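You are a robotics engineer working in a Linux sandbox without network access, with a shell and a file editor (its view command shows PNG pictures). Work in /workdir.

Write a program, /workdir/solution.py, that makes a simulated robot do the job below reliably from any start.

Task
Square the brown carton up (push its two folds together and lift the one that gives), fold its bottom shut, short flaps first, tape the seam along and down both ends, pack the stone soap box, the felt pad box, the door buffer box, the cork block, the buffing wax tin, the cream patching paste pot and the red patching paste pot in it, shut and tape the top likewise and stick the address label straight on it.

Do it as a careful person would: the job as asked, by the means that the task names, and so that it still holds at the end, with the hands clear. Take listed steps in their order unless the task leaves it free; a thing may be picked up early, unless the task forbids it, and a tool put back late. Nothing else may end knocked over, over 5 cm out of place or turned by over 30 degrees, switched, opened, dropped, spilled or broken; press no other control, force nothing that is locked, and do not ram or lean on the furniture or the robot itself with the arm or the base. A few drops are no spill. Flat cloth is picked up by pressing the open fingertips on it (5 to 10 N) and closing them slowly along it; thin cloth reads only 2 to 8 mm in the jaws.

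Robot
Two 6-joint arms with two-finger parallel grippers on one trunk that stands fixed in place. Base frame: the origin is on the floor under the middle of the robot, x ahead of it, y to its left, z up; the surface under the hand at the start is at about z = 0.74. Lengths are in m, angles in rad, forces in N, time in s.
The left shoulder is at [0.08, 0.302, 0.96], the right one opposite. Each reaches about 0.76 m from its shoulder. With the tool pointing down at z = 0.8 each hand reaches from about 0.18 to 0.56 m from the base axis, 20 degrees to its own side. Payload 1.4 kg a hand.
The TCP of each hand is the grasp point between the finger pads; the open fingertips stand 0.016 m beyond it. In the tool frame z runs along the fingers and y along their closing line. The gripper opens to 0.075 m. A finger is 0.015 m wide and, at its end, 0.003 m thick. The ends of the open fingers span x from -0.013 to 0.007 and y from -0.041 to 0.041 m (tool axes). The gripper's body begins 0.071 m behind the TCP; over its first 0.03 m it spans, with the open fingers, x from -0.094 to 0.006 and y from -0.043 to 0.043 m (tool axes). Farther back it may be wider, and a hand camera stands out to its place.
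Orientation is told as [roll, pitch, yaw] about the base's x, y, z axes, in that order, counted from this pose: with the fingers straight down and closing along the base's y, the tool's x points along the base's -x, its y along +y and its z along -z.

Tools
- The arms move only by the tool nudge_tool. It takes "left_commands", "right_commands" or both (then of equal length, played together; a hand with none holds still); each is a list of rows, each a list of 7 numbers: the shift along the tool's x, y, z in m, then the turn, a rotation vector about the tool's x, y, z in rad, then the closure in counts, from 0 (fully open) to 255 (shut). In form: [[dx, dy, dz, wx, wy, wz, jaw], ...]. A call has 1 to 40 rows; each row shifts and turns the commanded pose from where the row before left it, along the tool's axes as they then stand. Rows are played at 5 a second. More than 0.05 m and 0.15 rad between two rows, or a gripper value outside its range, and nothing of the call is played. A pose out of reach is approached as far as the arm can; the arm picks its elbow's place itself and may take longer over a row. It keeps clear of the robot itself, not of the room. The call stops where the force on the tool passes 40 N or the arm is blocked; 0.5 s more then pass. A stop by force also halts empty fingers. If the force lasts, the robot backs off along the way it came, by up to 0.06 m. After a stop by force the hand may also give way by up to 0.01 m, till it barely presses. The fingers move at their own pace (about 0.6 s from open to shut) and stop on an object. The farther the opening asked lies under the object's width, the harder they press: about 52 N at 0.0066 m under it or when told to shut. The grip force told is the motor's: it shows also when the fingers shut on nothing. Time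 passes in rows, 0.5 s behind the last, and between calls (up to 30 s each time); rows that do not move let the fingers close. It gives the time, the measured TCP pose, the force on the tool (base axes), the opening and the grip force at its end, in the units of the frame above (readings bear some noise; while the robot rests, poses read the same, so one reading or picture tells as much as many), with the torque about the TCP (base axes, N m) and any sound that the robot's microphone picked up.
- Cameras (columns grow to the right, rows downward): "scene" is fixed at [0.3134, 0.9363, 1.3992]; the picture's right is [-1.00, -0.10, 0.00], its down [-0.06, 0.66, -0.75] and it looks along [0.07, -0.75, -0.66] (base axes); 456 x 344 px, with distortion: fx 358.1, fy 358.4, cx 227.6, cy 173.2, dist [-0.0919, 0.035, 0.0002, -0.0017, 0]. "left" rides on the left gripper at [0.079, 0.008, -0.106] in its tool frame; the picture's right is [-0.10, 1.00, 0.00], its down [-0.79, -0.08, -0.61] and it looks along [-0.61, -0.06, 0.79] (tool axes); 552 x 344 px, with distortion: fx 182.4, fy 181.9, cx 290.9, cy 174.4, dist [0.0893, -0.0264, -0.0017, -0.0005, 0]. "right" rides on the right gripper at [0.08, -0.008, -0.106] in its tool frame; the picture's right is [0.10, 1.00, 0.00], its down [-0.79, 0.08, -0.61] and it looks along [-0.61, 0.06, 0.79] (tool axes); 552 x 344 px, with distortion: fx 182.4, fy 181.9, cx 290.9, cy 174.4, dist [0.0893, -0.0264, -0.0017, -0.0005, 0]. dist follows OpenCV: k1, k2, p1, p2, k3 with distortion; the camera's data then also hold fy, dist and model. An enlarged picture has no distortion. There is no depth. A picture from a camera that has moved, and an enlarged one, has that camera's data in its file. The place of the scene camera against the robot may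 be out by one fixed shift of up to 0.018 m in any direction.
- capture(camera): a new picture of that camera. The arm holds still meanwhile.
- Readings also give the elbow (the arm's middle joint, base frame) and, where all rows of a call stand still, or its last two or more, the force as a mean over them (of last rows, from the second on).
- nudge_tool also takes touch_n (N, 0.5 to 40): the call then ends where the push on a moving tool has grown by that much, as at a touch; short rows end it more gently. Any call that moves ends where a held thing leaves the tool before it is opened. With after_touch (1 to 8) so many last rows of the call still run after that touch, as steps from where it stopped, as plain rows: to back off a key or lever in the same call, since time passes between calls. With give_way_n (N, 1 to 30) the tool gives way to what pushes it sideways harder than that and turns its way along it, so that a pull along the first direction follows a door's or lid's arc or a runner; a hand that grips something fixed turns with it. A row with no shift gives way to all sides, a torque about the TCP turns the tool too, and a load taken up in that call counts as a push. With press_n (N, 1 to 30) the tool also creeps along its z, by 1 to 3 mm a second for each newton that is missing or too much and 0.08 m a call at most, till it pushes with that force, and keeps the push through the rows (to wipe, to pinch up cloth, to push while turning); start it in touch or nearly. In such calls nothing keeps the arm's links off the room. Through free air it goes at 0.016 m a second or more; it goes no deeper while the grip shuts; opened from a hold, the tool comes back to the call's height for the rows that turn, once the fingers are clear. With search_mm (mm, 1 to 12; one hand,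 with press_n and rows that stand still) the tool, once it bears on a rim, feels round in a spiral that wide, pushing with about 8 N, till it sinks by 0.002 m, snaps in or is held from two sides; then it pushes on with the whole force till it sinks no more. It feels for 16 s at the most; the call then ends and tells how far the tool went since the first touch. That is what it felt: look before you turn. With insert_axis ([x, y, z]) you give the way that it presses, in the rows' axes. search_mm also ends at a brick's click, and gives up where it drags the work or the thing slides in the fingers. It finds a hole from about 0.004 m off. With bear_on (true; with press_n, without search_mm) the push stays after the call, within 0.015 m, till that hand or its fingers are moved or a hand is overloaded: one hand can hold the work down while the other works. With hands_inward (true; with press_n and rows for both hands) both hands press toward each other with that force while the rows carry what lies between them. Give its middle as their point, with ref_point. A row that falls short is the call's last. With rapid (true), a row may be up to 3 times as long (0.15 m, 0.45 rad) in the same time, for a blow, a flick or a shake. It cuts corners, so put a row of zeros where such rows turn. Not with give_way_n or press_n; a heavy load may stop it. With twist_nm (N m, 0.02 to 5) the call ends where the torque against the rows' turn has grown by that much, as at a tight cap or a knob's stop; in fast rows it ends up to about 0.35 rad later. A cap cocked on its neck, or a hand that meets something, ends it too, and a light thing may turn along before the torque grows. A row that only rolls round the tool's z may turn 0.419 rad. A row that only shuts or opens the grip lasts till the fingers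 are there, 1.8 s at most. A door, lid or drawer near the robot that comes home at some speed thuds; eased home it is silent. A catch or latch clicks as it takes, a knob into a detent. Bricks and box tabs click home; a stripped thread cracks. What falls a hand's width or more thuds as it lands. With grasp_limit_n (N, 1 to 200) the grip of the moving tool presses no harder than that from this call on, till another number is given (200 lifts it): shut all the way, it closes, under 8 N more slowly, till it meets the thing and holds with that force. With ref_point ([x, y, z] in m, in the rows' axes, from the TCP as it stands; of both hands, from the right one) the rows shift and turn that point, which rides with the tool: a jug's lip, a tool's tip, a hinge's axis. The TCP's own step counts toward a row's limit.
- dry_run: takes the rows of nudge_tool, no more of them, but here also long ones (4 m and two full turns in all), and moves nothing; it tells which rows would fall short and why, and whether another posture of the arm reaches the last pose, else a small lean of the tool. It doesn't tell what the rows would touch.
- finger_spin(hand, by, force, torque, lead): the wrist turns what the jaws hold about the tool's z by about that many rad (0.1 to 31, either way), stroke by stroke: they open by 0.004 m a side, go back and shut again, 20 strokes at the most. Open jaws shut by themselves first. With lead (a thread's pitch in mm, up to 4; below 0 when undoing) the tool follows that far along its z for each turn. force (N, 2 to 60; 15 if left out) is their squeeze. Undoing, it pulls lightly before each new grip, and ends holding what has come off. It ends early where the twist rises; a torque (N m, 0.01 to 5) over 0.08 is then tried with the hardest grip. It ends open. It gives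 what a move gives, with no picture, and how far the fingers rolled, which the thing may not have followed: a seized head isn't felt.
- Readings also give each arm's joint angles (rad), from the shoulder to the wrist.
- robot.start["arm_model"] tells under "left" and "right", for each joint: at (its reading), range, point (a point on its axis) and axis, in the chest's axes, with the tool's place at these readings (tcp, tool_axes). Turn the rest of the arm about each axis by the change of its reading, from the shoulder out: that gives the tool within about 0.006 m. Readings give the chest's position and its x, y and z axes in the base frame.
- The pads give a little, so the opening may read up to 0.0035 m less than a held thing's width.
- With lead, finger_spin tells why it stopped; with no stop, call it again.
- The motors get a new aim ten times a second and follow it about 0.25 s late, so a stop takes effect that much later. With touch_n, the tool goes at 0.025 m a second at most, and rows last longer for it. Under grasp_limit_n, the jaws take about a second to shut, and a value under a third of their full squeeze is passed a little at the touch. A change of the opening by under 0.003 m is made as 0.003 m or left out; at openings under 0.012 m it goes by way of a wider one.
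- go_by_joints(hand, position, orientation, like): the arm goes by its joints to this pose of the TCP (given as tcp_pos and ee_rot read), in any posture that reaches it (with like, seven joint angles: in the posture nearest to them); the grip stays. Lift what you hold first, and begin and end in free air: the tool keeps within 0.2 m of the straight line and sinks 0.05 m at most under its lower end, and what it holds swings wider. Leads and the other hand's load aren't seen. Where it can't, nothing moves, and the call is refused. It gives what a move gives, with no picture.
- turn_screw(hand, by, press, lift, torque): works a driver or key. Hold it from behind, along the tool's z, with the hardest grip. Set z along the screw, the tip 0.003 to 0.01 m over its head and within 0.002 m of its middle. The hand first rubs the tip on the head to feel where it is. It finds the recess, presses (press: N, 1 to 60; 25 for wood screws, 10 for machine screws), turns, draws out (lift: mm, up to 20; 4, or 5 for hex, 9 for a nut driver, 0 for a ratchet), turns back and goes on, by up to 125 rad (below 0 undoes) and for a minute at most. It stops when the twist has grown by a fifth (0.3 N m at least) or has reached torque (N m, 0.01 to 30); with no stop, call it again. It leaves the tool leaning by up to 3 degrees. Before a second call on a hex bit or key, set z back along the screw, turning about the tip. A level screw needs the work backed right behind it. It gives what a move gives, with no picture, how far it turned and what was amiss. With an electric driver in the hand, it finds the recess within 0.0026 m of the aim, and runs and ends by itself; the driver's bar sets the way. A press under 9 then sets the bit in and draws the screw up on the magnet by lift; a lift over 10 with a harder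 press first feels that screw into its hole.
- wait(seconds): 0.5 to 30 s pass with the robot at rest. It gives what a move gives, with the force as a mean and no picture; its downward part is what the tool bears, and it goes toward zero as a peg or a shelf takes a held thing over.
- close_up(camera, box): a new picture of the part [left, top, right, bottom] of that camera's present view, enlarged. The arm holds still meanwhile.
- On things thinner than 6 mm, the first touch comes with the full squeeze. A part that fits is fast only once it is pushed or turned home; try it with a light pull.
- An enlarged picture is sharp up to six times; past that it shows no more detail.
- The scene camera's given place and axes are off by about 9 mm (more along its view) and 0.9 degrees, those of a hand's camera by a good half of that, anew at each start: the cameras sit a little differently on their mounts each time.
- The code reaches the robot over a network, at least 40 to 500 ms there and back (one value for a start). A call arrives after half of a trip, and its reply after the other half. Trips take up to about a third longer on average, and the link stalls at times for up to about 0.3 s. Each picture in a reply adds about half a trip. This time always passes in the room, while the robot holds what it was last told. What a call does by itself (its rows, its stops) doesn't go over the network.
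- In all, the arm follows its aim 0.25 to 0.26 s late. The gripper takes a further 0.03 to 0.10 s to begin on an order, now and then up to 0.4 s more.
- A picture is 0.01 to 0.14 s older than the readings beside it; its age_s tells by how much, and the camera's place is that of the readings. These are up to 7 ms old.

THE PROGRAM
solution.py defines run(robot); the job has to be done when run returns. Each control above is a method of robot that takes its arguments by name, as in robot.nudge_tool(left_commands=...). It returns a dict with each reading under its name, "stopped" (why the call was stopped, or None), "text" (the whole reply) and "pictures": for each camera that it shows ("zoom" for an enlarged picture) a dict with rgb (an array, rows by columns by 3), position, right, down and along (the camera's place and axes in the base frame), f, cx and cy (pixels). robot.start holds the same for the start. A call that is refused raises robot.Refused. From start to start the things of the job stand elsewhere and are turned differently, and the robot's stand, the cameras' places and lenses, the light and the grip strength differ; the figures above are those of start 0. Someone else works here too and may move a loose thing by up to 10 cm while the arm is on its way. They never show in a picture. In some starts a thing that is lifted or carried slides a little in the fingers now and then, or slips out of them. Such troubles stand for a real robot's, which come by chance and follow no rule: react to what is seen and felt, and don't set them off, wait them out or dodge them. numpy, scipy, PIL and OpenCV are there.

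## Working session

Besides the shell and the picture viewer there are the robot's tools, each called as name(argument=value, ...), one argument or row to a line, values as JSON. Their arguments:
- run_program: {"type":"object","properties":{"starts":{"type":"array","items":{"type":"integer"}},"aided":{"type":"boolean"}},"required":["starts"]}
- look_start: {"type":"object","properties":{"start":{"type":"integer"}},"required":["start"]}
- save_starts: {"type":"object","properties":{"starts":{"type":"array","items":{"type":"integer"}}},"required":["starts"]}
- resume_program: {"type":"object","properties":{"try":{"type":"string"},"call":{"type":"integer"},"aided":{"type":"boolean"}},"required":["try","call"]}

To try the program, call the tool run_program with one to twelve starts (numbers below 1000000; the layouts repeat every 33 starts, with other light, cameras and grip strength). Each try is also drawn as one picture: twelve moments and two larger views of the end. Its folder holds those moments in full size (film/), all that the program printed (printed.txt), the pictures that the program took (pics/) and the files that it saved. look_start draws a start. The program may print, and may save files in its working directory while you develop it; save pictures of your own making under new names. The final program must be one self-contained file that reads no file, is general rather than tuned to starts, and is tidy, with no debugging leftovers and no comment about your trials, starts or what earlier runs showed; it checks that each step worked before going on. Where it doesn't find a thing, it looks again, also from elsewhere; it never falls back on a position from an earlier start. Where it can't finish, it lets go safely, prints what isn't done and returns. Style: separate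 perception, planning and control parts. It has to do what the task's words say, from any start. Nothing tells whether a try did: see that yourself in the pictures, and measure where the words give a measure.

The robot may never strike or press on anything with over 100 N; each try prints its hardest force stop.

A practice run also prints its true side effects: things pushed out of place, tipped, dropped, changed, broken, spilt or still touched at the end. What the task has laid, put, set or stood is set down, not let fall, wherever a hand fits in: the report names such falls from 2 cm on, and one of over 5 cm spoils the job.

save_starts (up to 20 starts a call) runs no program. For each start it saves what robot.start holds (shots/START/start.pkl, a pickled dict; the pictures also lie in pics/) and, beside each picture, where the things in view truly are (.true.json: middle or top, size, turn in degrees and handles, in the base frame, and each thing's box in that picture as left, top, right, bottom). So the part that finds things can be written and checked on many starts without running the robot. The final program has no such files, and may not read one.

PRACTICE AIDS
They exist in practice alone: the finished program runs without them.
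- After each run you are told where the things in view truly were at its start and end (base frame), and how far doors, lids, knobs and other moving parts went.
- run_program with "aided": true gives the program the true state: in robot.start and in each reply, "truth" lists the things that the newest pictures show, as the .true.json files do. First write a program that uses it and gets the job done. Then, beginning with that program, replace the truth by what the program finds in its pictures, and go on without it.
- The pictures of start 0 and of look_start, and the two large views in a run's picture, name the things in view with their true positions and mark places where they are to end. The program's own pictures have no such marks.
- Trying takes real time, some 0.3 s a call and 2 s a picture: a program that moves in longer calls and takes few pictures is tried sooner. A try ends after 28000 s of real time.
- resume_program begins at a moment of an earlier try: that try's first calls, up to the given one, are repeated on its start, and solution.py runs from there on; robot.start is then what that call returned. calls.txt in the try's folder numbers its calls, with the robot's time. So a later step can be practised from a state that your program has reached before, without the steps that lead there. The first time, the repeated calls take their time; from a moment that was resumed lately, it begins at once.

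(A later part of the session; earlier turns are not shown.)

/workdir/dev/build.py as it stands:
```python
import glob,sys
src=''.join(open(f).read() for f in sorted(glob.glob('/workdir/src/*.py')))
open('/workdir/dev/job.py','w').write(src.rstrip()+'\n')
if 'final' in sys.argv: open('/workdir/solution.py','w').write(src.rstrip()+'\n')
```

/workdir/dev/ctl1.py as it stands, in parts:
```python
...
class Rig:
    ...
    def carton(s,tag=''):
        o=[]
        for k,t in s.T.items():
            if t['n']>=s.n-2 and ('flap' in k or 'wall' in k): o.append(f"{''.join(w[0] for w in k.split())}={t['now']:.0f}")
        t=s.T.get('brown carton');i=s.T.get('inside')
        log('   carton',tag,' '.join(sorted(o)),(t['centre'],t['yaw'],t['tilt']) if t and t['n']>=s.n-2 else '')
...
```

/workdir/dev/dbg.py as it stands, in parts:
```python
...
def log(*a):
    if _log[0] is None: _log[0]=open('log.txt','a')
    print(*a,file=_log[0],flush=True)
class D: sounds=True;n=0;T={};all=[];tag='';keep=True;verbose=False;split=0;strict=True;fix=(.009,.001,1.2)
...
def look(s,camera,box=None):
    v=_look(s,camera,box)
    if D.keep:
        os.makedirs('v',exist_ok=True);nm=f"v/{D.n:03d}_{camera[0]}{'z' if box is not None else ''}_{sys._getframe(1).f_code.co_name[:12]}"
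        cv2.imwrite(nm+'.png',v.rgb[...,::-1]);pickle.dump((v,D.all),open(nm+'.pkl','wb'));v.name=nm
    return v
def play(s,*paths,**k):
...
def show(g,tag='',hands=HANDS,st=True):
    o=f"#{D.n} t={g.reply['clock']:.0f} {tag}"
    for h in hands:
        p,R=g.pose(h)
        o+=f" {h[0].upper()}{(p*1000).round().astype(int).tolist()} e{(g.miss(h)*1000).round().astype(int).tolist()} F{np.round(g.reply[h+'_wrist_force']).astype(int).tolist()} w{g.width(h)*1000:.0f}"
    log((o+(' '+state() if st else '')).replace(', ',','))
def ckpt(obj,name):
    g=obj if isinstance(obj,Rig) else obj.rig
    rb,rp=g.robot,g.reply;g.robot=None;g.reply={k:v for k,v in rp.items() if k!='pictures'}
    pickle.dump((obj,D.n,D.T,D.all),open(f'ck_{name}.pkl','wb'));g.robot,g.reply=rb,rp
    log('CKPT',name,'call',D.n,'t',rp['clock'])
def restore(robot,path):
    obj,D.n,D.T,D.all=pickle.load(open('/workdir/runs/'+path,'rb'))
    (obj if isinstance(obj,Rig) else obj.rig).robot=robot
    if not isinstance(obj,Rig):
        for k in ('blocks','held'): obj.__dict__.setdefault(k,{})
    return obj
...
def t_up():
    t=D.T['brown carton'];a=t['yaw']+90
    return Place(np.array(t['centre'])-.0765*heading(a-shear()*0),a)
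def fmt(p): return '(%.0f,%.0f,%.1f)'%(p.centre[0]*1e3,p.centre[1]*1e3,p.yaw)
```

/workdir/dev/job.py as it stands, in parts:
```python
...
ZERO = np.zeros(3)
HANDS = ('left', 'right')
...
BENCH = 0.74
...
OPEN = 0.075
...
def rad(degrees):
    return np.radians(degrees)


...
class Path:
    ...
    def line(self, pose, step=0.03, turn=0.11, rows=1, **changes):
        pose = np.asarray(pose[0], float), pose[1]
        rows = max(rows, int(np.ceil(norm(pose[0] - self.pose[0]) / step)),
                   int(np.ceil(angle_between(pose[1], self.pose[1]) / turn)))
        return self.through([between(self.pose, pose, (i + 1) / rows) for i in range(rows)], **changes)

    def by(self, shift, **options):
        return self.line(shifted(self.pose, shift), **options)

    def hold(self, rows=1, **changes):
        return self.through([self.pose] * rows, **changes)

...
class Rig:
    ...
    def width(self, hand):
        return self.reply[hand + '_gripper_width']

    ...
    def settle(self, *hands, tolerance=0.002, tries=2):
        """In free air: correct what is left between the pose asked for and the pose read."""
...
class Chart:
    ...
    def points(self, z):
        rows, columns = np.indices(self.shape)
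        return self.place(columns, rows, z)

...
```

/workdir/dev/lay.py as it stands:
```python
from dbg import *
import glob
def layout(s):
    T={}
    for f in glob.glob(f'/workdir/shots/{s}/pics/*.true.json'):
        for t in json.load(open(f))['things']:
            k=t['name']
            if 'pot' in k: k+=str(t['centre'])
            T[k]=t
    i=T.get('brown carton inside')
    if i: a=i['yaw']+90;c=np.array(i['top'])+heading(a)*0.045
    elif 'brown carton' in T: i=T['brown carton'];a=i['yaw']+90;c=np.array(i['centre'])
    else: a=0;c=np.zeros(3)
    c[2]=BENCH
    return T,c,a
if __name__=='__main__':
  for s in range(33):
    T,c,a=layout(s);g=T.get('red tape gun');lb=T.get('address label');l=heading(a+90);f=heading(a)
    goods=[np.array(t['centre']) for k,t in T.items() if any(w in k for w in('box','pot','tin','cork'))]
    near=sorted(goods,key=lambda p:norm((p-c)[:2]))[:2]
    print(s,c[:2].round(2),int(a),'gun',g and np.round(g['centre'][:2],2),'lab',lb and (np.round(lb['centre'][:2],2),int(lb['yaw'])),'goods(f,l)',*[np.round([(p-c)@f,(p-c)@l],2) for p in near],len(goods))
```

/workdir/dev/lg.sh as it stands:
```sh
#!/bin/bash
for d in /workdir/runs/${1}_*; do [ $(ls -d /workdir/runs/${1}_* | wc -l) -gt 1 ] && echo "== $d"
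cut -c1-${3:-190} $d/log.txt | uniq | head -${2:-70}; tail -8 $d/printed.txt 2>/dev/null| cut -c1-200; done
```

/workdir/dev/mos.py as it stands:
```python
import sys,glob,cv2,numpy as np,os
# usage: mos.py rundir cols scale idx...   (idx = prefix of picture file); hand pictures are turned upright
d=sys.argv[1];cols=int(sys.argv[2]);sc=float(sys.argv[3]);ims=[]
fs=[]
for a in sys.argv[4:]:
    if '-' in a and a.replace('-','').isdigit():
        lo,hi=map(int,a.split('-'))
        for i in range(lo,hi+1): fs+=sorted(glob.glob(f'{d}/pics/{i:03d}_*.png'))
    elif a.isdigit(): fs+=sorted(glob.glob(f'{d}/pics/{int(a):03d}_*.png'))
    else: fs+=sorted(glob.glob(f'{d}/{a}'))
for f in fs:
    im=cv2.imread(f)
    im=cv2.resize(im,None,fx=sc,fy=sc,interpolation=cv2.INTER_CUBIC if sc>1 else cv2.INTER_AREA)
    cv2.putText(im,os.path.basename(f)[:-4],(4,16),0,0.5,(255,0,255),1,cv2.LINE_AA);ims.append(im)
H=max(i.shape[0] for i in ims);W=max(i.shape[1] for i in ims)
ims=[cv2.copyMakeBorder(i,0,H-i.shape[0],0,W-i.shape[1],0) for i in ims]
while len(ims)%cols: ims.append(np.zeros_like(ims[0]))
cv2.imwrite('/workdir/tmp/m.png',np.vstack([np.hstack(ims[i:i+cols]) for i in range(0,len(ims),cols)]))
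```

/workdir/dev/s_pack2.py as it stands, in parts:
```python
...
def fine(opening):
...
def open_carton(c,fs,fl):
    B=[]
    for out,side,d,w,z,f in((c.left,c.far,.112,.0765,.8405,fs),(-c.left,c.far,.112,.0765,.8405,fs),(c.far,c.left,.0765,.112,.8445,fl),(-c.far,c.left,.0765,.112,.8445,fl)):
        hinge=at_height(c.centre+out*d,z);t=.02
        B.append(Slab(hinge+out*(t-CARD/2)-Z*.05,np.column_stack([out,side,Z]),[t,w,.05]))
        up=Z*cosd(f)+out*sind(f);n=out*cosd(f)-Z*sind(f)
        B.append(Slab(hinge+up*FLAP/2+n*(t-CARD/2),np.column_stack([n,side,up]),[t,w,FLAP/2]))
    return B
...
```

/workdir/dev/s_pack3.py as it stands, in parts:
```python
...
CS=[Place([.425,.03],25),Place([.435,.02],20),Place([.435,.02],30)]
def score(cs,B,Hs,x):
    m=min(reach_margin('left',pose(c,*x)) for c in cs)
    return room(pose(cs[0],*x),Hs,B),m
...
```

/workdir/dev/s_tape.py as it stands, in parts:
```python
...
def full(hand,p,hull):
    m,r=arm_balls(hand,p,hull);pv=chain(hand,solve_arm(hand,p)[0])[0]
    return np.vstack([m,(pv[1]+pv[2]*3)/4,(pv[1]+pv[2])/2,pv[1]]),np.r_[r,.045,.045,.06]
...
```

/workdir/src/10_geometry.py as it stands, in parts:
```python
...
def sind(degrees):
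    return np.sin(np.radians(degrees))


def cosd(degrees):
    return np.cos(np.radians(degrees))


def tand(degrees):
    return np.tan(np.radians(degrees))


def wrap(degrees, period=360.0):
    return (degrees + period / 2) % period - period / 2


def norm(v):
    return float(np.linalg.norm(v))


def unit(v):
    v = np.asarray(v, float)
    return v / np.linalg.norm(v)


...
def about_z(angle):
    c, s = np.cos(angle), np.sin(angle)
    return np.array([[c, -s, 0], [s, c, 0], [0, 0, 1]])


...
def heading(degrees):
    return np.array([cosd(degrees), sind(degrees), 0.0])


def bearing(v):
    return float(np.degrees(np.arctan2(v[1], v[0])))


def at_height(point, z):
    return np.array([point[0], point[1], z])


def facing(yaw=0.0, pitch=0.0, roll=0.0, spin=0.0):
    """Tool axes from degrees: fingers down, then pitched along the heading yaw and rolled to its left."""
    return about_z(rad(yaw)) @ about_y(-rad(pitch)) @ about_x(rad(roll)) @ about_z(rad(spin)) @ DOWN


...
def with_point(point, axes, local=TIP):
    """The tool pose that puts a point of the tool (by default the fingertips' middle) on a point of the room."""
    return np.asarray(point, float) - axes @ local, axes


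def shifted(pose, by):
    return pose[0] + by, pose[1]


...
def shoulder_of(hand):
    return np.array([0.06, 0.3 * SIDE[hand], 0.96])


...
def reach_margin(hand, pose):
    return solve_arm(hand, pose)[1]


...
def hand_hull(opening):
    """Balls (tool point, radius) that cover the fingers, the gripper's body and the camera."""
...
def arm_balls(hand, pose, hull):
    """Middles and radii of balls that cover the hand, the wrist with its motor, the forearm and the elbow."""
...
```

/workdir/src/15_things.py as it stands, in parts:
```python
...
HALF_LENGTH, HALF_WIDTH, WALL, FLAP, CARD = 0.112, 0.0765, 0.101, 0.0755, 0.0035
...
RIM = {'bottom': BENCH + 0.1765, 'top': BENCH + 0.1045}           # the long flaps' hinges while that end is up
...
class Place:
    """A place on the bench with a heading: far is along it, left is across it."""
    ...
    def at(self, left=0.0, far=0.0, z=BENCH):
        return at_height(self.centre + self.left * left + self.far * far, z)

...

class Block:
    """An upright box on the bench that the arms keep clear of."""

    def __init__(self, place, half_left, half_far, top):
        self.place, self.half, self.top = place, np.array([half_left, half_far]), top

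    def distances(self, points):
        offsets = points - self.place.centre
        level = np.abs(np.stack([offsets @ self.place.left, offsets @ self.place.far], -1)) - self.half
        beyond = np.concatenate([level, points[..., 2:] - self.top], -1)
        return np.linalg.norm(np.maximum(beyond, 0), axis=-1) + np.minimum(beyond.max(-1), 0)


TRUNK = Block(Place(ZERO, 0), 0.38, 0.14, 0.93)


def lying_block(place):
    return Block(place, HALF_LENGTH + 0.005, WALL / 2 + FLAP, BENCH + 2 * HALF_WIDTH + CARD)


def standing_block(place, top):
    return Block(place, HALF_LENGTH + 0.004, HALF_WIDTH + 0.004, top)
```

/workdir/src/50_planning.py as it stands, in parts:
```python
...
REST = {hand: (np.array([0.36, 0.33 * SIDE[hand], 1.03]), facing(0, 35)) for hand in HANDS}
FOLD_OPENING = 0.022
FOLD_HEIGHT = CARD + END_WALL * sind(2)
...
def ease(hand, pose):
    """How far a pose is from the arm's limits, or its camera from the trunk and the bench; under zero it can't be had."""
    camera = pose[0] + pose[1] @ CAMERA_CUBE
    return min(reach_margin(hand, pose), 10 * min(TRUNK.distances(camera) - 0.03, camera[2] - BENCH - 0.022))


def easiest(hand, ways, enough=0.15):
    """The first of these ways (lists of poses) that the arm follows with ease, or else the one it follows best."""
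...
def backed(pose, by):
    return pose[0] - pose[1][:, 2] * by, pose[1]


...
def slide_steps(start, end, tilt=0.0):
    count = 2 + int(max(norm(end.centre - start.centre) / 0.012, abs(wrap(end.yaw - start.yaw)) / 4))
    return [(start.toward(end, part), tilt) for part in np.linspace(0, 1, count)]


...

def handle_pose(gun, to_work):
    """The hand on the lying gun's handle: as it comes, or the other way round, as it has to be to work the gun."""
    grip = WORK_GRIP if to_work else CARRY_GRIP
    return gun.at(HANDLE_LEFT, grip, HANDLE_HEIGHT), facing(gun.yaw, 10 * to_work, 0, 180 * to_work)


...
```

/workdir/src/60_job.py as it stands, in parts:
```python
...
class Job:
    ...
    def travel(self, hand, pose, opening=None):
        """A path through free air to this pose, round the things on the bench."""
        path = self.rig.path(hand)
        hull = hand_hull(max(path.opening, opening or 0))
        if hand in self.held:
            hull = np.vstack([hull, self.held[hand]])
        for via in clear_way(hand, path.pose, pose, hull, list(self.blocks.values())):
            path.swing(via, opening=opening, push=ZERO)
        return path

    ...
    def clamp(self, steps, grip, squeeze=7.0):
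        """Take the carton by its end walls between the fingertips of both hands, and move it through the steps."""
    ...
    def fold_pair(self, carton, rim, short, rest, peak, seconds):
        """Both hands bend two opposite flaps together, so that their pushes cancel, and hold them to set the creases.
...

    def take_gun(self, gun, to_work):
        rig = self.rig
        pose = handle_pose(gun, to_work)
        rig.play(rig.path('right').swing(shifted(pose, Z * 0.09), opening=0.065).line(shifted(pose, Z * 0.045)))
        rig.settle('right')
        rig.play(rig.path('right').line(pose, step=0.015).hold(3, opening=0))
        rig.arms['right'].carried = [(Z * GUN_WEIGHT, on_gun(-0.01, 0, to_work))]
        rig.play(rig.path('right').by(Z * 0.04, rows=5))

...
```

```bash
cd /workdir; dev/lg.sh 075
```

```text
(423,34,23.2)
#180 t=376 fold_pair L[401,117,914] e[-3,0,-3] F[0,0,1] w0 R[470,-33,920] e[0,4,3] F[-1,1,3] w0 |[494,64,792] y-67 t90
#181 t=377 settle L[402,116,915] e[-2,-1,-2] F[-4,2,0] w0 R[470,-36,918] e[0,2,2] F[-1,1,2] w0 |[494,64,792] y-67 t90
#182 t=378 settle L[403,117,915] e[-1,-1,-1] F[-4,0,-2] w0 R[471,-39,916] e[0,-2,-1] F[2,0,2] w0 |[494,64,792] y-67 t90
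#183 t=379 fold_pair L[399,131,919] e[2,-3,3] F[4,-3,0] w0 R[477,-56,918] e[0,-1,2] F[-7,-1,0] w0 |[494,64,792] y-67 t90
#184 t=381 fold_pair L[386,165,914] e[-2,4,-2] F[5,-6,2] w0 R[491,-85,913] e[1,-6,-3] F[-9,3,-1] w0 ltf=-26 rtf=-21 |[493,66,792] y-67 t90
#185 t=382 fold_pair L[377,182,902] e[-3,0,-2] F[6,-5,3] w0 R[499,-104,902] e[-1,-4,-3] F[-6,2,2] w0 ltf=-43 rtf=-38 |[493,66,792] y-67 t90
#186 t=384 fold_pair L[373,191,892] e[-2,-3,1] F[5,-5,4] w0 R[503,-112,893] e[-2,-1,1] F[0,2,5] w0 ltf=-56 rtf=-51 |[493,66,792] y-67 t90
#187 t=386 fold_pair L[367,203,862] e[-4,0,-4] F[0,-1,6] w0 R[505,-115,870] e[-4,6,4] F[0,1,6] w0 ltf=-86 rtf=-73 |[493,66,792] y-67 t90
#188 t=387 fold_pair L[367,203,856] e[-4,0,-3] F[0,-2,4] w0 R[506,-117,861] e[-3,4,2] F[1,1,5] w0 ltf=-91 rtf=-83 |[493,66,792] y-67 t90
#190 t=397 fold_pair L[381,185,966] e[4,-1,5] F[0,0,-3] w0 R[502,-104,957] e[0,0,-4] F[0,-1,-3] w0 ltf=-53 rtf=-48 |[493,66,792] y-67 t90
#191 t=401 run L[361,330,1030] e[1,0,0] F[-4,-1,-5] w0 R[358,-329,1031] e[-1,1,1] F[3,0,3] w0 ltf=-53 rtf=-48 |[493,66,792] y-67 t90
#194 t=401  L[361,330,1030] e[1,0,0] F[-4,-1,-5] w0 R[358,-329,1031] e[-1,1,1] F[3,0,3] w0 ltf=-53 rtf=-48 |[493,66,792] y-67 t90
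(422,36,23.2)
CKPT flare call 194 t 401.1
```

```bash
cd /workdir/dev; cat > s_pack4.py <<'EOF'
exec(open('s_pack3.py').read().split("S=[('soap'")[0])
S=[('soap',.075,.048,.028,-.066,-.033,.747,-.01),('cork',.07,.045,.026,-.068,.035,.747,-.01),('felt',.062,.045,.032,.008,-.032,.7445,.012),('tin',.054,.054,.03,.004,.032,.7445,0),
   ('buff',.055,.04,.025,.074,.005,.747,.012),('pot n',.046,.046,.04,.006,-.029,.7765,0),('pot f',.046,.046,.04,.004,.030,.7745,0)]
B=open_carton(CS[0],45,0)
for nm,L,W,Hh,al,ac,z0,sh in S:
    Hs=fine(W+.009);print(nm)
    for ro in((8,13,18,23) if abs(ac)>.01 else (0,8)):
        o=''
        for p in range(-10,41,5):
            z=z0+Hh-.008+W/2*sind(ro);s,m=score(CS,B,Hs,(al-sh,ac,z,p,ro*np.sign(ac)))
            o+=' %3.0f%s'%(s*1e3,' ' if m>.08 else '!')
        print('  roll %2d'%ro,o)
print(list(range(-10,41,5)))
EOF
python3 s_pack4.py
```

```text
soap
  roll  8  -20! -20! -19! -17!  -9   -4   -4   -4   -4   -4   -8 
  roll 13  -20! -20! -20! -19! -12!  -5    2    2    2   -3   -7 
  roll 18  -19! -20! -20! -19! -15!  -8   -1    6    7   -2   -6 
  roll 23  -19! -20! -20! -20! -15! -12!  -9   -7   -6   -6   -7 
cork
  roll  8  -19! -19! -19! -20! -12   -4   -4   -4   -4   -4   -6 
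  roll 13  -19! -19! -20! -19! -15   -7    0    2    2   -1   -5 
  roll 18  -20! -19! -18! -20! -18  -10   -3    3    7    0   -4 
  roll 23  -20! -20! -18! -20  -19  -13   -6   -0    6    2   -2 
felt
  roll  8   -1!  -1!  -1   -1   -1   -3  -15  -20  -19  -20  -20 
  roll 13    2!   5!   5    5    5   -3  -14  -20  -19  -19  -20 
  roll 18   -2! -10! -10!  -7   -4   -4  -14  -20  -17  -19  -20 
  roll 23  -13! -21! -26! -23! -18  -14  -13  -20  -20  -20  -20 
tin
  roll  8   -6!  -6   -6   -6   -6  -10  -20  -17  -17  -20  -19 
  roll 13    0!   0    0    0    0  -10  -20  -19  -18  -19  -19 
  roll 18    6    6    6    6    2  -10  -19  -20  -19  -20  -20 
  roll 23    4    5    6    7    1  -11  -19  -20  -18  -19  -19 
buff
  roll  0    4    1  -10  -18  -18  -19  -20  -20  -19  -18  -17 
  roll  8   13   -0  -11  -18  -19  -19  -19  -19  -18  -20  -18 
pot n
  roll  8    1!   1!   1    1    1    1    1   -7  -19  -19  -18 
  roll 13    7!   7!   7    7    7    7    5   -7  -18  -18  -18 
  roll 18    5!  11!  13!  13   13   13    5   -7  -18  -19  -20 
  roll 23   -7!  -1!   7!  14!  14   14    4   -7  -18  -20  -19 
pot f
  roll  8    0!   0!   0    0    0    0    0   -7  -19  -19  -18 
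  roll 13    6!   6    6    6    6    6    5   -7  -18  -18  -18 
  roll 18   12!  12   12   12   12   12    5   -7  -18  -19  -20 
  roll 23   13   13   13   13   13   13    4   -7  -18  -20  -19 
[-10, -5, 0, 5, 10, 15, 20, 25, 30, 35, 40]
```

```bash
cd /workdir; python3 - <<'EOF'
p='src/15_things.py';s=open(p).read()
a=s.index('class Block');b=s.index('TRUNK =')
s=s[:a]+'''class Block:
    """An upright box on the bench that the arms keep clear of; its upright edges may be rounded."""

    def __init__(self, place, half_left, half_far, top, rounding=0.0):
        self.place, self.half, self.top, self.rounding = place, np.array([half_left, half_far]), top, rounding

    def level_distances(self, points):
        offsets = points - self.place.centre
        beyond = np.abs(np.stack([offsets @ self.place.left, offsets @ self.place.far], -1)) - self.half + self.rounding
        return np.linalg.norm(np.maximum(beyond, 0), axis=-1) + np.minimum(beyond.max(-1), 0) - self.rounding

    def distances(self, points):
        level, up = self.level_distances(points), points[..., 2] - self.top
        return np.hypot(np.maximum(level, 0), np.maximum(up, 0)) + np.minimum(np.maximum(level, up), 0)


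class Good:
    """One of the things to pack. Its place's heading is along its length."""

    def __init__(self, name, length, width, height):
        self.name, self.length, self.width, self.height, self.round = name, length, width, height, length == width

    def block(self, place):
        return Block(place, self.width / 2, self.length / 2, BENCH + self.height, self.round * self.width / 2)

    def outline(self, place, z):
        turns = np.arange(0, 360, 15) if self.round else (45, 135, 225, 315)
        size = 0.5 if self.round else 0.5 ** 0.5
        return np.array([place.at(size * self.width * sind(turn), size * self.length * cosd(turn), z) for turn in turns])


SOAP, FELT, BUFFERS, CORK, TIN, CREAM_POT, RED_POT = GOODS = [
    Good('stone soap box', 0.075, 0.048, 0.028), Good('felt pad box', 0.062, 0.045, 0.032),
    Good('door buffer box', 0.055, 0.04, 0.025), Good('cork block', 0.07, 0.045, 0.026),
    Good('buffing wax tin', 0.054, 0.054, 0.03), Good('cream patching paste pot', 0.046, 0.046, 0.04),
    Good('red patching paste pot', 0.046, 0.046, 0.04)]
'''+s[b:]
s=s.replace('''def standing_block(place, top):
    return Block(place, HALF_LENGTH + 0.004, HALF_WIDTH + 0.004, top)''','''def standing_block(place, top, flare=0.0):
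    return Block(place, HALF_LENGTH + 0.004 + FLAP * sind(flare), HALF_WIDTH + 0.004, top)''')
open(p,'w').write(s)

p='src/50_planning.py';s=open(p).read()
a=s.index('def handle_pose')
s=s[:a]+'''class Grasp:
    """The left hand on a good. The good squares itself to the jaws as they shut, so that roll and askew don't last.

    turn is from the good's length to the hand's heading, and shift is along that from its middle to the fingers."""

    def __init__(self, good, turn, pitch, shift, roll=0.0, askew=0.0):
        self.good, self.turn, self.pitch, self.shift, self.roll, self.askew = good, turn, pitch, shift, roll, askew
        self.span = good.length if turn % 180 == 90 else good.width
        self.opening = min(OPEN, self.span / cosd(askew) + 0.014 * tand(abs(askew)) + 0.02)

    def taking(self, place):
        point = at_height(place.centre + heading(place.yaw + self.turn) * self.shift, BENCH + self.good.height - HOLD_DEPTH)
        return with_point(point, facing(place.yaw + self.turn + self.askew, self.pitch, self.roll), PAD)

    def corners(self):
        """The held good's outline at its foot and its top, in tool axes."""
        place = Place(ZERO, 0)
        position, axes = Grasp(self.good, self.turn, self.pitch, self.shift).taking(place)
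        return (np.vstack([self.good.outline(place, BENCH + z) for z in (0, self.good.height)]) - position) @ axes

    def hull(self):
        corners = self.corners()[::6 if self.good.round else 1]
        return np.column_stack([corners + 0.2 * (corners.mean(0) - corners), np.full(len(corners), 0.01)])

    def setting(self, point, yaw, pitch, roll=0.0):
        """The hand's pose that has the good over a point, and its lowest edge level with it."""
        axes = facing(yaw, pitch, roll)
        position = with_point(point + heading(yaw) * self.shift, axes, PAD)[0]
        return at_height(position, point[2] - (self.corners() @ axes[2]).min()), axes


class Slot:
    """Where a good goes in the open carton, and how the hand has to lean to fit in there."""

    def __init__(self, along, across, floor, pitch, roll, shift=0.0, on=None):
        self.along, self.across, self.floor, self.pitch, self.roll, self.shift = along, across, floor, pitch, roll, shift
        self.on = on

    def way(self, carton, grasp):
        """From over the flaps down to the slot."""
        def pose(part, z, pitch):
            return grasp.setting(carton.at(self.along * (0.6 + 0.4 * part), self.across * (0.5 + 0.5 * part), z),
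                                 carton.yaw - 90, pitch, self.roll * (0.5 + 0.5 * part))

        return [easiest('left', ([pose(0, RIM['top'] + FLAP + 0.015, pitch)] for pitch in max(self.pitch, 5) + np.arange(0, 30, 5)))[0],
                pose(0, self.floor + 0.075, np.clip(self.pitch, 0, 28)), pose(0.2, self.floor + 0.04, min(self.pitch, 26)),
                pose(1, self.floor + 0.006, self.pitch), pose(1, self.floor, self.pitch)]


# The ends hold only low things: the short flaps swing far down into them as they are folded.
SLOTS = {SOAP: Slot(-0.066, -0.033, BENCH + 0.007, 28, -17, -0.01), CORK: Slot(-0.068, 0.035, BENCH + 0.007, 30, 18, -0.01),
         FELT: Slot(0.008, -0.031, BENCH + 0.005, 5, -13, 0.012), TIN: Slot(0.004, 0.032, BENCH + 0.004, 3, 18),
         BUFFERS: Slot(0.07, 0.005, BENCH + 0.007, -9, 8, 0.014),
         CREAM_POT: Slot(0.006, -0.029, BENCH + 0.037, 10, -11, on=FELT), RED_POT: Slot(0.004, 0.03, BENCH + 0.034, 10, 12, on=TIN)}


def fits(pose, opening, blocks):
    """Whether the left hand can come down to this pose between the blocks."""
    if min(ease('left', pose), reach_margin('left', shifted(pose, Z * 0.035))) < 0.06:
        return False
    middles, radii = arm_balls('left', pose, hand_hull(opening))
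    return all((block.distances(middles) - radii).min() > 0.001 for block in blocks)


def find_grasp(good, place, blocks, to_pack):
    """The plainest grasp that fits: one that suits the good's slot, or else any that lifts it. None if there is none."""
    slot, radial = SLOTS[good], bearing(place.centre - shoulder_of('left'))
    if to_pack:
        leans = [(slot.pitch + off, slot.shift, abs(off) / 8) for off in (0, 6, 12, 17, -6, -12)]
    else:
        leans = [(pitch, shift, abs(pitch - 15) / 20 - shift * 60) for pitch in range(0, 54, 4)
                 for shift in (0, -0.2 * good.length)[:2 - good.round]]
    if good.round:
        turns = [(radial - place.yaw + off, 0, abs(off) / 90) for off in range(-105, 120, 15)]
    else:
        turns = [(turn, askew, abs(askew) / 12 + abs(wrap(place.yaw + turn - radial)) / 180 + (turn % 180) / 60)
                 for turn in range(0, 360, 180 if to_pack or good.length > 0.065 else 90)
                 for askew in ((0, 15, -15, 30, -30) if turn % 180 == 0 else (0,))
                 if abs(wrap(place.yaw + turn + askew - radial)) < 115]
    choices = sorted((lean[2] + turn[2] + abs(roll) / 8, turn[0], *lean[:2], roll, turn[1])
                     for lean in leans for turn in turns for roll in ((0, 8, -8) if to_pack else (0, 8, -8, 16, -16)))
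    for _, *choice in choices:
        grasp = Grasp(good, *choice)
        if fits(grasp.taking(place), grasp.opening, blocks):
            return grasp
    return None


def find_spot(grasp, spots, blocks, later_blocks, to_pack):
    """Where on the bench to set a held good down: its place and the hand's pose. None if no spot will do.

    With to_pack it has to be ready for its slot there, once the later blocks stand too."""
    good = grasp.good
    pitch = grasp.pitch - np.clip(grasp.pitch - SLOTS[good].pitch, -8, 8)
    for spot in spots:
        radial = bearing(spot - shoulder_of('left'))
        for off in (0, 35, -35, 70, -70):
            place = Place(spot, radial + off - grasp.turn)
            outline = np.vstack([good.outline(place, BENCH), spot])
            if any(block.level_distances(outline).min() < 0.022 for block in blocks + later_blocks):
                continue
            pose = grasp.setting(spot, radial + off, pitch)
            if fits(pose, grasp.span + 0.02, blocks) and (not to_pack or fits(
                    Grasp(good, 0 if grasp.turn % 180 == 90 else grasp.turn, SLOTS[good].pitch + 6, SLOTS[good].shift).taking(place),
                    good.width + 0.02, blocks + later_blocks)):
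                return place, pose
    return None


'''+s[a:]
s=s.replace('''FOLD_OPENING = 0.022''','''PAD, HOLD_DEPTH = np.array([-0.003, 0, 0.006]), 0.009      # the middle of the fingers' hold, and how far under a good's top
FOLD_OPENING = 0.022''')
open(p,'w').write(s)

p='src/60_job.py';s=open(p).read()
a=s.index('    def take_gun')
s=s[:a]+'''    def pick(self, grasp, place):
        """Returns whether the good is in the hand."""
        rig = self.rig
        pose = grasp.taking(place)
        rig.play(self.travel('left', shifted(pose, Z * 0.035), grasp.opening))
        rig.settle('left')
        rig.play(rig.path('left').line(pose, step=0.012).hold().hold(6, opening=0).by(Z * 0.035, rows=3), grasp_limit_n=30)
        del self.blocks[grasp.good.name]
        self.held['left'] = grasp.hull()
        return abs(rig.width('left') - grasp.span) < 0.007

    def set_down(self, grasp, place, pose):
        rig = self.rig
        rig.play(self.travel('left', shifted(pose, Z * 0.035)))
        rig.settle('left')
        rig.play(rig.path('left').line(shifted(pose, -Z * 0.001), step=0.008).hold(2).hold(3, opening=min(OPEN, grasp.span + 0.02))
                 .by(Z * 0.04, step=0.015))
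        del self.held['left']
        self.blocks[grasp.good.name] = grasp.good.block(place)

    def put_in(self, grasp, carton):
        rig = self.rig
        way = SLOTS[grasp.good].way(carton, grasp)
        rig.play(self.travel('left', way[0]).line(way[1], step=0.02))
        rig.settle('left')
        path = rig.path('left')
        for pose in way[2:]:
            path.line(pose, step=0.01, turn=0.06)
        rig.play(path.hold(2))
        path = rig.path('left').hold(3, opening=grasp.span + 0.009).line(backed(way[-1], 0.02), rows=3)
        for pose in way[-3::-1]:
            path.line(pose, step=0.02)
        rig.play(path)
        del self.held['left']

'''+s[a:]
s=s.replace("hull = hand_hull(max(path.opening, opening or 0))","hull = hand_hull(max(path.opening, opening or 0, self.rig.width(hand)))")
open(p,'w').write(s)
EOF
python3 dev/build.py; cd dev; cat >> dbg.py <<'EOF'
def t_goods(T=None):
    out={}
    for t in (T or D.all):
        for g in GOODS[:5]:
            if t['name']==g.name: out[g]=t
    return out
EOF
cat > s_d2.py <<'EOF'
from lay import *
import time
c=Place([.425,.03],25);CB=standing_block(c,.92,55)
spots=sorted((np.array([x,y,BENCH]) for x in np.arange(.36,.62,.02) for y in np.arange(.26,.64,.02)),key=lambda p:norm(p-[.42,.36,BENCH]))
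def goods(s):
    T,_,_=layout(s);P={};pots=[CREAM_POT,RED_POT]
    for k,t in T.items():
        g=next((g for g in GOODS if g.name==t['name']),None) or (pots.pop(0) if 'pot' in k and pots else None)
        if g: P[g]=Place(t['centre'],t['yaw']+90*(t['size'][0]<t['size'][1]))
    return P
if __name__=='__main__':
  ZONE=Block(Place([.45,0],0),.235,.3,.92)
  for s in range(33):
    P=goods(s);o='';t0=time.time();n=0
    bl=lambda g:[h.block(p) for h,p in P.items() if h is not g]
    todo=[g for g in P if ZONE.level_distances(g.outline(P[g],BENCH)).min()<0]
    while todo:
        for g in todo:
            gr=find_grasp(g,P[g],bl(g),False);sp=gr and (find_spot(gr,spots,bl(g),[CB,ZONE],True) or find_spot(gr,spots,bl(g),[CB,ZONE],False))
            if sp: P[g]=sp[0];o+=f' park {g.name[:4]}(p{gr.pitch} r{gr.roll} a{gr.askew})';todo.remove(g);n+=1;break
        else: o+=' PARKFAIL '+str([g.name[:4] for g in todo]);break
    o+=' |'
    while P:
        for g in GOODS:
            if g not in P or SLOTS[g].on in P: continue
            gr=find_grasp(g,P[g],bl(g)+[CB],True)
            if gr: del P[g];o+=f' {g.name[:4]}';n+=1;break
            gr=find_grasp(g,P[g],bl(g)+[CB],False);sp=gr and find_spot(gr,spots,bl(g)+[CB],[],True)
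            if sp: P[g]=sp[0];o+=f' >{g.name[:4]}(p{gr.pitch} r{gr.roll} a{gr.askew}{" w"*(gr.turn%180==90)})';n+=1;break
            o+=' ~'
        else: o+=' FAIL '+str([(g.name[:4],round(norm((P[g].centre-shoulder_of('left'))[:2]),2),round(wrap(P[g].yaw-bearing(P[g].centre-shoulder_of('left')),180))) for g in P]);break
        if n>20: o+='LOOP';break
    print(s,n,'%.0fs'%(time.time()-t0),o,flush=True)
EOF
python3 s_d2.py
```

```text
0 9 0s  | ston >felt(p28 r0 a0 w) felt >door(p44 r0 a0 w) door cork buff crea red 
1 7 0s  | ston felt door cork buff crea red 
2 9 0s  park red (p16 r0 a0) | ston ~ door ~ cork >felt(p52 r-16 a-15) felt buff crea red 
3 11 0s  park cork(p28 r0 a0) park buff(p16 r0 a0) park crea(p16 r0 a0) park red (p28 r0 a0) | ston felt door cork buff crea red 
4 8 0s  park cork(p24 r0 a0) | ston felt door cork buff crea red 
5 8 0s  park cork(p16 r0 a0) | ston felt door cork buff crea red 
6 10 0s  park cork(p16 r0 a0) park crea(p16 r0 a0) park red (p24 r0 a0) | ston felt door cork buff crea red 
7 9 0s  park felt(p40 r0 a0) park crea(p16 r0 a0) | ston felt door cork buff crea red 
8 10 0s  park buff(p16 r0 a0) | ston >felt(p36 r0 a0) felt door cork buff crea >red (p44 r0 a0) red 
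9 12 0s  park ston(p16 r0 a0) park felt(p16 r0 a0) park cork(p48 r0 a0) park buff(p16 r0 a0) | ston felt door cork buff crea >red (p40 r0 a0) red 
10 8 0s  park cork(p44 r16 a0) | ston felt door cork buff crea red 
11 8 0s  park crea(p16 r0 a0) | ston felt door cork buff crea red 
12 9 0s  park crea(p44 r0 a0) | ston >felt(p36 r0 a0) felt door cork buff crea red 
13 10 0s  park felt(p16 r0 a0) park cork(p20 r0 a0) | ston felt >door(p40 r0 a0) door cork buff crea red 
14 10 0s  park ston(p16 r0 a0) park buff(p16 r0 a0) park red (p36 r0 a0) | ston felt door cork buff crea red 
15 12 0s  park cork(p32 r0 a0) park buff(p16 r0 a0) park crea(p16 r0 a0) park red (p16 r0 a0) | ston felt >door(p28 r0 a0 w) door cork buff crea red 
16 6 0s  | ston felt door cork buff crea
17 10 0s  park felt(p16 r0 a0) park buff(p16 r0 a0) park red (p32 r0 a0) | ston felt door cork buff crea red 
18 10 0s  park cork(p44 r0 a0) | ston felt >door(p48 r-16 a0) door cork buff crea >red (p32 r0 a0) red 
19 10 0s  park cork(p48 r0 a0) park crea(p16 r0 a0) | ston felt >door(p20 r0 a0) door cork buff crea red 
20 8 0s  | ston felt >door(p40 r0 a0) door cork buff crea red 
21 9 0s  park crea(p20 r0 a0) park red (p20 r0 a0) | ston felt door cork buff crea red 
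22 8 0s  park red (p24 r0 a0) | ston felt door cork buff crea red 
23 9 0s  park door(p36 r0 a0) park cork(p48 r-16 a-30) | ston felt door cork buff crea red 
24 9 0s  park felt(p36 r0 a0) park red (p36 r0 a0) | ston felt door cork buff crea red 
25 11 0s  park felt(p16 r0 a0) park cork(p24 r0 a0) park buff(p16 r0 a0) park red (p16 r0 a0) | ston felt door cork buff crea red 
26 8 1s  park red (p36 r0 a0) | ston >felt(p52 r8 a0) felt ~ cork ~ buff ~ crea ~ red  ~ FAIL [('door', 0.71, 26)]
27 8 0s  park cork(p16 r0 a0) | ston felt door cork buff crea red 
28 9 0s  park felt(p40 r0 a0) park cork(p20 r0 a0) | ston felt door cork buff crea red 
29 8 0s  | ston felt >door(p24 r0 a0) door cork buff crea red 
30 9 0s  park door(p32 r0 a0) park cork(p16 r0 a0) | ston felt door cork buff crea red 
31 9 0s  park door(p16 r0 a0) park cork(p28 r0 a0) | ston felt door cork buff crea red 
32 9 0s  park felt(p16 r0 a0) park red (p28 r0 a0) | ston felt door cork buff crea red 
```

```bash
cd /workdir; python3 - <<'EOF'
p='src/50_planning.py';s=open(p).read()
s=s.replace('''def fits(pose, opening, blocks):
    """Whether the left hand can come down to this pose between the blocks."""
    if min(ease('left', pose), reach_margin('left', shifted(pose, Z * 0.035))) < 0.06:
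        return False''','''def hover(pose):
    """A little over a pose of the left hand, and nearer where the arm wouldn't reach that."""
    homeward = unit(at_height(shoulder_of('left') - pose[0], 0))
    return easiest('left', ([shifted(pose, Z * 0.035 + homeward * back)] for back in (0, 0.006, 0.012, 0.018)), 0.06)[0]


def fits(pose, opening, blocks):
    """Whether the left hand can come down to this pose between the blocks."""
    if ease('left', pose) < (0.02 if pose[1][2, 2] > -0.7 else 0.08):
        return False''')
s=s.replace("for shift in (0, -0.2 * good.length)[:2 - good.round]]","for shift in (0, -0.15 * good.length, -0.3 * good.length)[:3 - 2 * good.round]]")
open(p,'w').write(s)
p='src/60_job.py';s=open(p).read()
s=s.replace("rig.play(self.travel('left', shifted(pose, Z * 0.035), grasp.opening))","rig.play(self.travel('left', hover(pose), grasp.opening))")
s=s.replace(".hold(6, opening=0).by(Z * 0.035, rows=3)",".hold(6, opening=0).line(hover(pose), rows=3)")
s=s.replace("rig.play(self.travel('left', shifted(pose, Z * 0.035)))","rig.play(self.travel('left', hover(pose)))")
s=s.replace("""                 .by(Z * 0.04, step=0.015))
        del self.held""","""                 .line(hover(pose), step=0.015))
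        del self.held""")
open(p,'w').write(s)
EOF
python3 dev/build.py; cd dev; python3 s_d2.py | grep -E "FAIL|p5|p48"; cat >> dbg.py <<'EOF'
def t_places(P):
    "update places of goods from the newest truth; pots by nearness"
    for t in D.all:
        g=next((g for g in GOODS if g.name==t['name']),None)
        if g is None and 'pot' not in t['name']: continue
        c=about_z(rad(D.fix[2]))@t['centre']+[D.fix[0],D.fix[1],0]
        if g is None:
            cand=[g for g in(CREAM_POT,RED_POT) if g in P]
            if not cand: continue
            g=min(cand,key=lambda g:norm((P[g].centre-c)[:2]))
            if norm((P[g].centre-c)[:2])>.06: continue
        if g in P: P[g]=Place(c,t['yaw']+D.fix[2]+90*(t['size'][0]<t['size'][1]))
def t_inside(c):
    o=[]
    for t in D.all:
        if any(w in t['name'] for w in('box','pot','tin','cork')):
            p=about_z(rad(D.fix[2]))@t['centre']+[D.fix[0],D.fix[1],0]-c.centre
            if norm(p[:2])<.13: o.append('%s(%.0f,%.0f,%.0f y%.0f t%d)'%(t['name'][:4],p@c.left*1e3,p@c.far*1e3,(p[2]-t['size'][2]/2)*1e3,wrap(t['yaw']+D.fix[2]-c.yaw-90*(t['size'][0]>=t['size'][1]),180),t['tilt']))
    return ' '.join(o)
EOF
cat > ../solution.py <<'EOF'
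import sys; sys.path.insert(0,'/workdir/dev')
from dbg import *
spots=sorted((np.array([x,y,BENCH]) for x in np.arange(.36,.62,.02) for y in np.arange(.26,.58,.02)),key=lambda p:norm(p-[.42,.36,BENCH]))
def run(robot):
    j=restore(robot,'073_start9/ck_up.pkl');g=rig=j.rig
    D.verbose=True
    c0=t_up();c=Place([.425,.03],25);j.blocks['carton']=standing_block(c0,.92)
    CB=standing_block(c,.92,55);ZONE=Block(Place([.45,0],0),.235,.3,.92)
    P={h:Place([.42,.41] if h is CREAM_POT else [.70,.35],0) for h in GOODS}
    D.all=[]
    g.look('left');t_places(P)
    for h in GOODS[:5]:
        t=D.T[h.name];P[h]=Place(t['centre'],t['yaw']+90*(t['size'][0]<t['size'][1]))
    for h in P: j.blocks[h.name]=h.block(P[h])
    bl=lambda h:[b for k,b in j.blocks.items() if k!=h.name]
    for h in (TIN,SOAP,FELT,CORK):
        gr=find_grasp(h,P[h],bl(h),False);sp=gr and (find_spot(gr,spots,bl(h),[CB,ZONE],True) or find_spot(gr,spots,bl(h),[CB,ZONE],False))
        log(h.name,gr and (gr.turn,gr.pitch,gr.roll,gr.askew,gr.shift),sp and fmt(sp[0]))
        if not sp: continue
        log(j.pick(gr,P[h]));j.set_down(gr,*sp);P[h]=sp[0];g.look('left');t_places(P);log('  at',fmt(P[h]));j.blocks[h.name]=h.block(P[h])
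    D.verbose=False
    j.clamp(slide_steps(c0,c),(0,.06));j.blocks['carton']=standing_block(c,.92)
    c=t_up();j.fold_pair(c,RIM['top'],True,0,-90,6);j.blocks['carton']=standing_block(c,.92,55)
    g.play(*[j.travel(h,REST[h]) for h in HANDS]);g.look('scene');g.look('left');t_places(P);show(g);log(fmt(t_up()));j.P={h.name:p for h,p in P.items()};ckpt(j,'flare')
EOF
```

```text
2 9 0s  park red (p16 r0 a0) | ston >felt(p52 r-16 a0) felt door cork buff crea red 
9 12 0s  park ston(p16 r0 a0) park felt(p16 r0 a0) park cork(p48 r0 a0) park buff(p16 r0 a0) | ston felt door cork buff crea >red (p40 r0 a0) red 
18 10 0s  park cork(p40 r0 a0) | ston felt >door(p48 r0 a0 w) door cork buff crea >red (p32 r0 a0) red 
19 10 0s  park cork(p48 r0 a0) park crea(p16 r0 a0) | ston felt >door(p16 r0 a0) door cork buff crea red 
26 10 0s  park red (p36 r0 a0) | ston >felt(p48 r8 a0) felt >door(p52 r0 a-15) door cork buff crea red 
```

resume_program(
  try="runs/073_start9",
  call=173,
  aided=true,
)

```text
start 9: the program ran to its end; ended at 473 s after 55 calls; force stops 0; side effects: none; picture: runs/076_start9/film.png
truly, at the start (base frame, m): brown carton middle [0.498, -0.03, 0.742], turned -98.0 degrees; stone soap box middle [0.429, 0.272, 0.754], turned -140.0 degrees; brown carton inside top [0.454, -0.024, 0.818], turned -98.0 degrees; felt pad box middle [0.559, 0.254, 0.756], turned 136.0 degrees; door buffer box middle [0.51, 0.42, 0.752], turned 135.0 degrees; cork block middle [0.682, 0.232, 0.753], turned 36.0 degrees; buffing wax tin middle [0.374, 0.162, 0.755], turned 38.0 degrees; patching paste pot middle [0.417, 0.404, 0.76], turned 57.0 degrees; patching paste pot middle [0.702, 0.341, 0.76], turned -101.0 degrees; address label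 middle [0.611, -0.557, 0.815], turned -79.0 degrees; brown carton front bottom flap middle [0.41, -0.018, 0.742], turned to 0.0 degrees (shut 90.0, open 0.0); brown carton back bottom flap middle [0.389, -0.166, 0.751], turned to 0.0 degrees (shut 90.0, open 0.0); brown carton left bottom flap middle [0.419, 0.016, 0.748], turned to 0.0 degrees (shut 90.0, open 0.0); brown carton back wall middle [0.477, -0.179, 0.751], turned to 178.0 degrees (shut 90.0, open 0.0); brown carton left wall middle [0.503, 0.005, 0.748], turned to 2.0 degrees (shut 90.0, open 0.0); brown carton right wall middle [0.472, -0.214, 0.744], turned to 2.0 degrees (shut 90.0, open 0.0)
truly, at the end (base frame, m): brown carton middle [0.484, 0.055, 0.792], turned -67.0 degrees; stone soap box middle [0.454, 0.327, 0.754], turned 114.0 degrees; brown carton inside top [0.414, 0.025, 0.748], turned -67.0 degrees; felt pad box middle [0.358, 0.451, 0.756], turned -153.0 degrees; door buffer box middle [0.51, 0.42, 0.752], turned 135.0 degrees; cork block middle [0.532, 0.329, 0.753], turned 26.0 degrees; buffing wax tin middle [0.377, 0.33, 0.755], turned 55.0 degrees; patching paste pot middle [0.417, 0.404, 0.76], turned 57.0 degrees; patching paste pot middle [0.702, 0.341, 0.76], turned -101.0 degrees; address label middle [0.611, -0.557, 0.815], turned -79.0 degrees; brown carton left top flap middle [0.359, 0.153, 0.862], turned to -53.3 degrees (shut 90.0, open 0.0); red tape gun middle [0.498, -0.407, 0.769], turned 69.0 degrees; brown carton left wall middle [0.372, 0.126, 0.792], turned to 87.4 degrees (shut 90.0, open 0.0); brown carton right top flap middle [0.47, -0.107, 0.864], turned to -49.0 degrees (shut 90.0, open 0.0); brown carton front top flap middle [0.484, 0.055, 0.881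], turned to 0.8 degrees (shut 90.0, open 0.0); brown carton back top flap middle [0.346, -0.01, 0.881], turned to 1.2 degrees (shut 90.0, open 0.0)
truly, parts that move: brown carton front bottom flap turns from 90 (shut) to 0 (open) degrees: 0 at the start, 0 to 90.2 on the way, 90.2 at the end; brown carton back bottom flap turns from 90 (shut) to 0 (open) degrees: 0 at the start, 0 to 90.2 on the way, 90.1 at the end; brown carton left bottom flap turns from 90 (shut) to 0 (open) degrees: 0 at the start, 0 to 89.9 on the way, 89.9 at the end; brown carton back wall turns from 90 (shut) to 0 (open) degrees: 178 at the start, 92.6 to 178 on the way, 92.6 at the end; brown carton left wall turns from 90 (shut) to 0 (open) degrees: 2 at the start, 2 to 87.4 on the way, 87.4 at the end; brown carton right wall turns from 90 (shut) to 0 (open) degrees: 2 at the start, 2 to 87.4 on the way, 87.4 at the end; brown carton right top flap turns from 90 (shut) to 0 (open) degrees: 0.2 at the start, -85.2 to 0.2 on the way, -49 at the end; brown carton left top flap turns from 90 (shut) to 0 (open) degrees: 0 at the start, -91.7 to 0 on the way, -53.3 at the end
```

```bash
cd /workdir; dev/lg.sh 076 70 130; rm -f tmp/m.png; python3 dev/mos.py runs/076_start9 3 1 'v/*.png'
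```

```text
buffing wax tin (-52.11432832800642, 16, 0, 0, 0) (380,340,59.2)
#175 t=362 pick L[373,213,798] e[1,2,-3] F[-4,2,0] w74 |[529,1,792] y-93 t90
#176 t=363 settle L[377,210,800] e[5,-1,-1] F[0,1,-3] w74 |[529,1,792] y-93 t90
#177 t=364 settle L[374,210,801] e[2,-1,0] F[0,2,-4] w74 |[529,1,792] y-93 t90
#178 t=369 pick L[373,208,801] e[0,-3,1] F[-1,1,-4] w53 |[529,1,792] y-93 t90
True
#179 t=371 set_down L[372,340,806] e[-4,0,1] F[-1,-1,0] w53 |[529,1,792] y-93 t90
#180 t=372 settle L[378,340,806] e[2,0,1] F[-6,0,1] w53 |[529,1,792] y-93 t90
#181 t=373 settle L[378,339,805] e[1,-1,0] F[-6,0,0] w53 |[529,1,792] y-93 t90
#182 t=377 set_down L[379,339,802] e[3,-1,-3] F[1,0,-3] w74 |[529,1,792] y-93 t90
  at (379,339,56.2)
stone soap box (180, 16, 0, 0, 0) (460,340,-244.3)
#184 t=379 pick L[431,278,799] e[2,-1,0] F[-6,1,2] w68 |[529,1,792] y-93 t90
#185 t=380 settle L[431,279,798] e[2,1,-1] F[-6,2,2] w68 |[529,1,792] y-93 t90
#186 t=381 settle L[428,279,798] e[-1,0,-1] F[-2,0,-3] w68 |[529,1,792] y-93 t90
#187 t=385 pick L[427,278,792] e[-2,-1,-7] F[-1,0,-4] w48 |[529,1,792] y-93 t90
True
#188 t=390 set_down L[454,345,800] e[-4,1,-3] F[0,0,0] w48 |[529,1,792] y-93 t90
#189 t=391 settle L[456,344,800] e[-1,-1,-4] F[4,0,-1] w48 |[529,1,792] y-93 t90
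#190 t=392 settle L[457,344,800] e[-1,-1,-3] F[5,0,-2] w48 |[529,1,792] y-93 t90
#191 t=395 set_down L[460,344,801] e[2,-1,-2] F[-1,0,-3] w68 |[529,1,792] y-93 t90
  at (456,337,115.2)
felt pad box (180, 16, 0, 0, 0) (360,460,-151.9)
#193 t=397 pick L[561,267,811] e[2,-3,8] F[-10,1,1] w65 |[529,1,792] y-93 t90
#194 t=398 settle L[559,270,803] e[0,0,0] F[-10,0,0] w65 |[529,1,792] y-93 t90
#195 t=403 pick L[556,271,790] e[-4,2,-13] F[-1,0,-3] w44 |[529,1,792] y-93 t90
True
#196 t=406 set_down L[357,461,804] e[0,3,-4] F[1,0,1] w44 |[529,1,792] y-93 t90
#197 t=407 settle L[354,458,800] e[-3,-1,-8] F[4,2,-2] w44 |[529,1,792] y-93 t90
#198 t=408 settle L[356,458,805] e[0,0,-3] F[4,3,-2] w44 |[529,1,792] y-93 t90
#199 t=412 set_down L[358,458,805] e[1,-1,-3] F[-1,0,-3] w66 |[529,1,792] y-93 t90
  at (357,459,-151.8)
cork block (180, 48, 0, 0, 0) (540,340,-245.2)
#201 t=416 pick L[685,250,807] e[3,-2,14] F[-9,0,2] w66 |[529,1,792] y-93 t90
#202 t=417 settle L[680,252,791] e[-3,-1,-2] F[-12,-1,0] w66 |[529,1,792] y-93 t90
#203 t=418 settle L[684,252,797] e[2,-1,3] F[-10,-1,2] w66 |[529,1,792] y-93 t90
#204 t=423 pick L[680,252,779] e[-2,-1,-15] F[4,0,-3] w44 |[529,1,792] y-93 t90
True
#205 t=425 set_down L[538,346,785] e[0,0,-14] F[8,3,-2] w44 |[529,1,792] y-93 t90
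#206 t=426 settle L[533,344,798] e[-5,-1,-1] F[9,3,-1] w44 |[529,1,792] y-93 t90
#207 t=427 settle L[532,345,796] e[-5,-1,-3] F[4,1,-2] w44 |[529,1,792] y-93 t90
#208 t=430 set_down L[536,346,802] e[-2,0,2] F[0,0,-3] w65 |[529,1,792] y-93 t90
  at (534,341,117.2)
#228 t=472  L[362,331,1030] e[2,1,0] F[-4,-1,-3] w0 R[363,-331,1029] e[3,-1,-1] F[3,0,4] w0 ltf=-53 rtf=-49 |[492,66,792] y-66 t90
(422,35,24.2)
CKPT flare call 228 t 472.2
```

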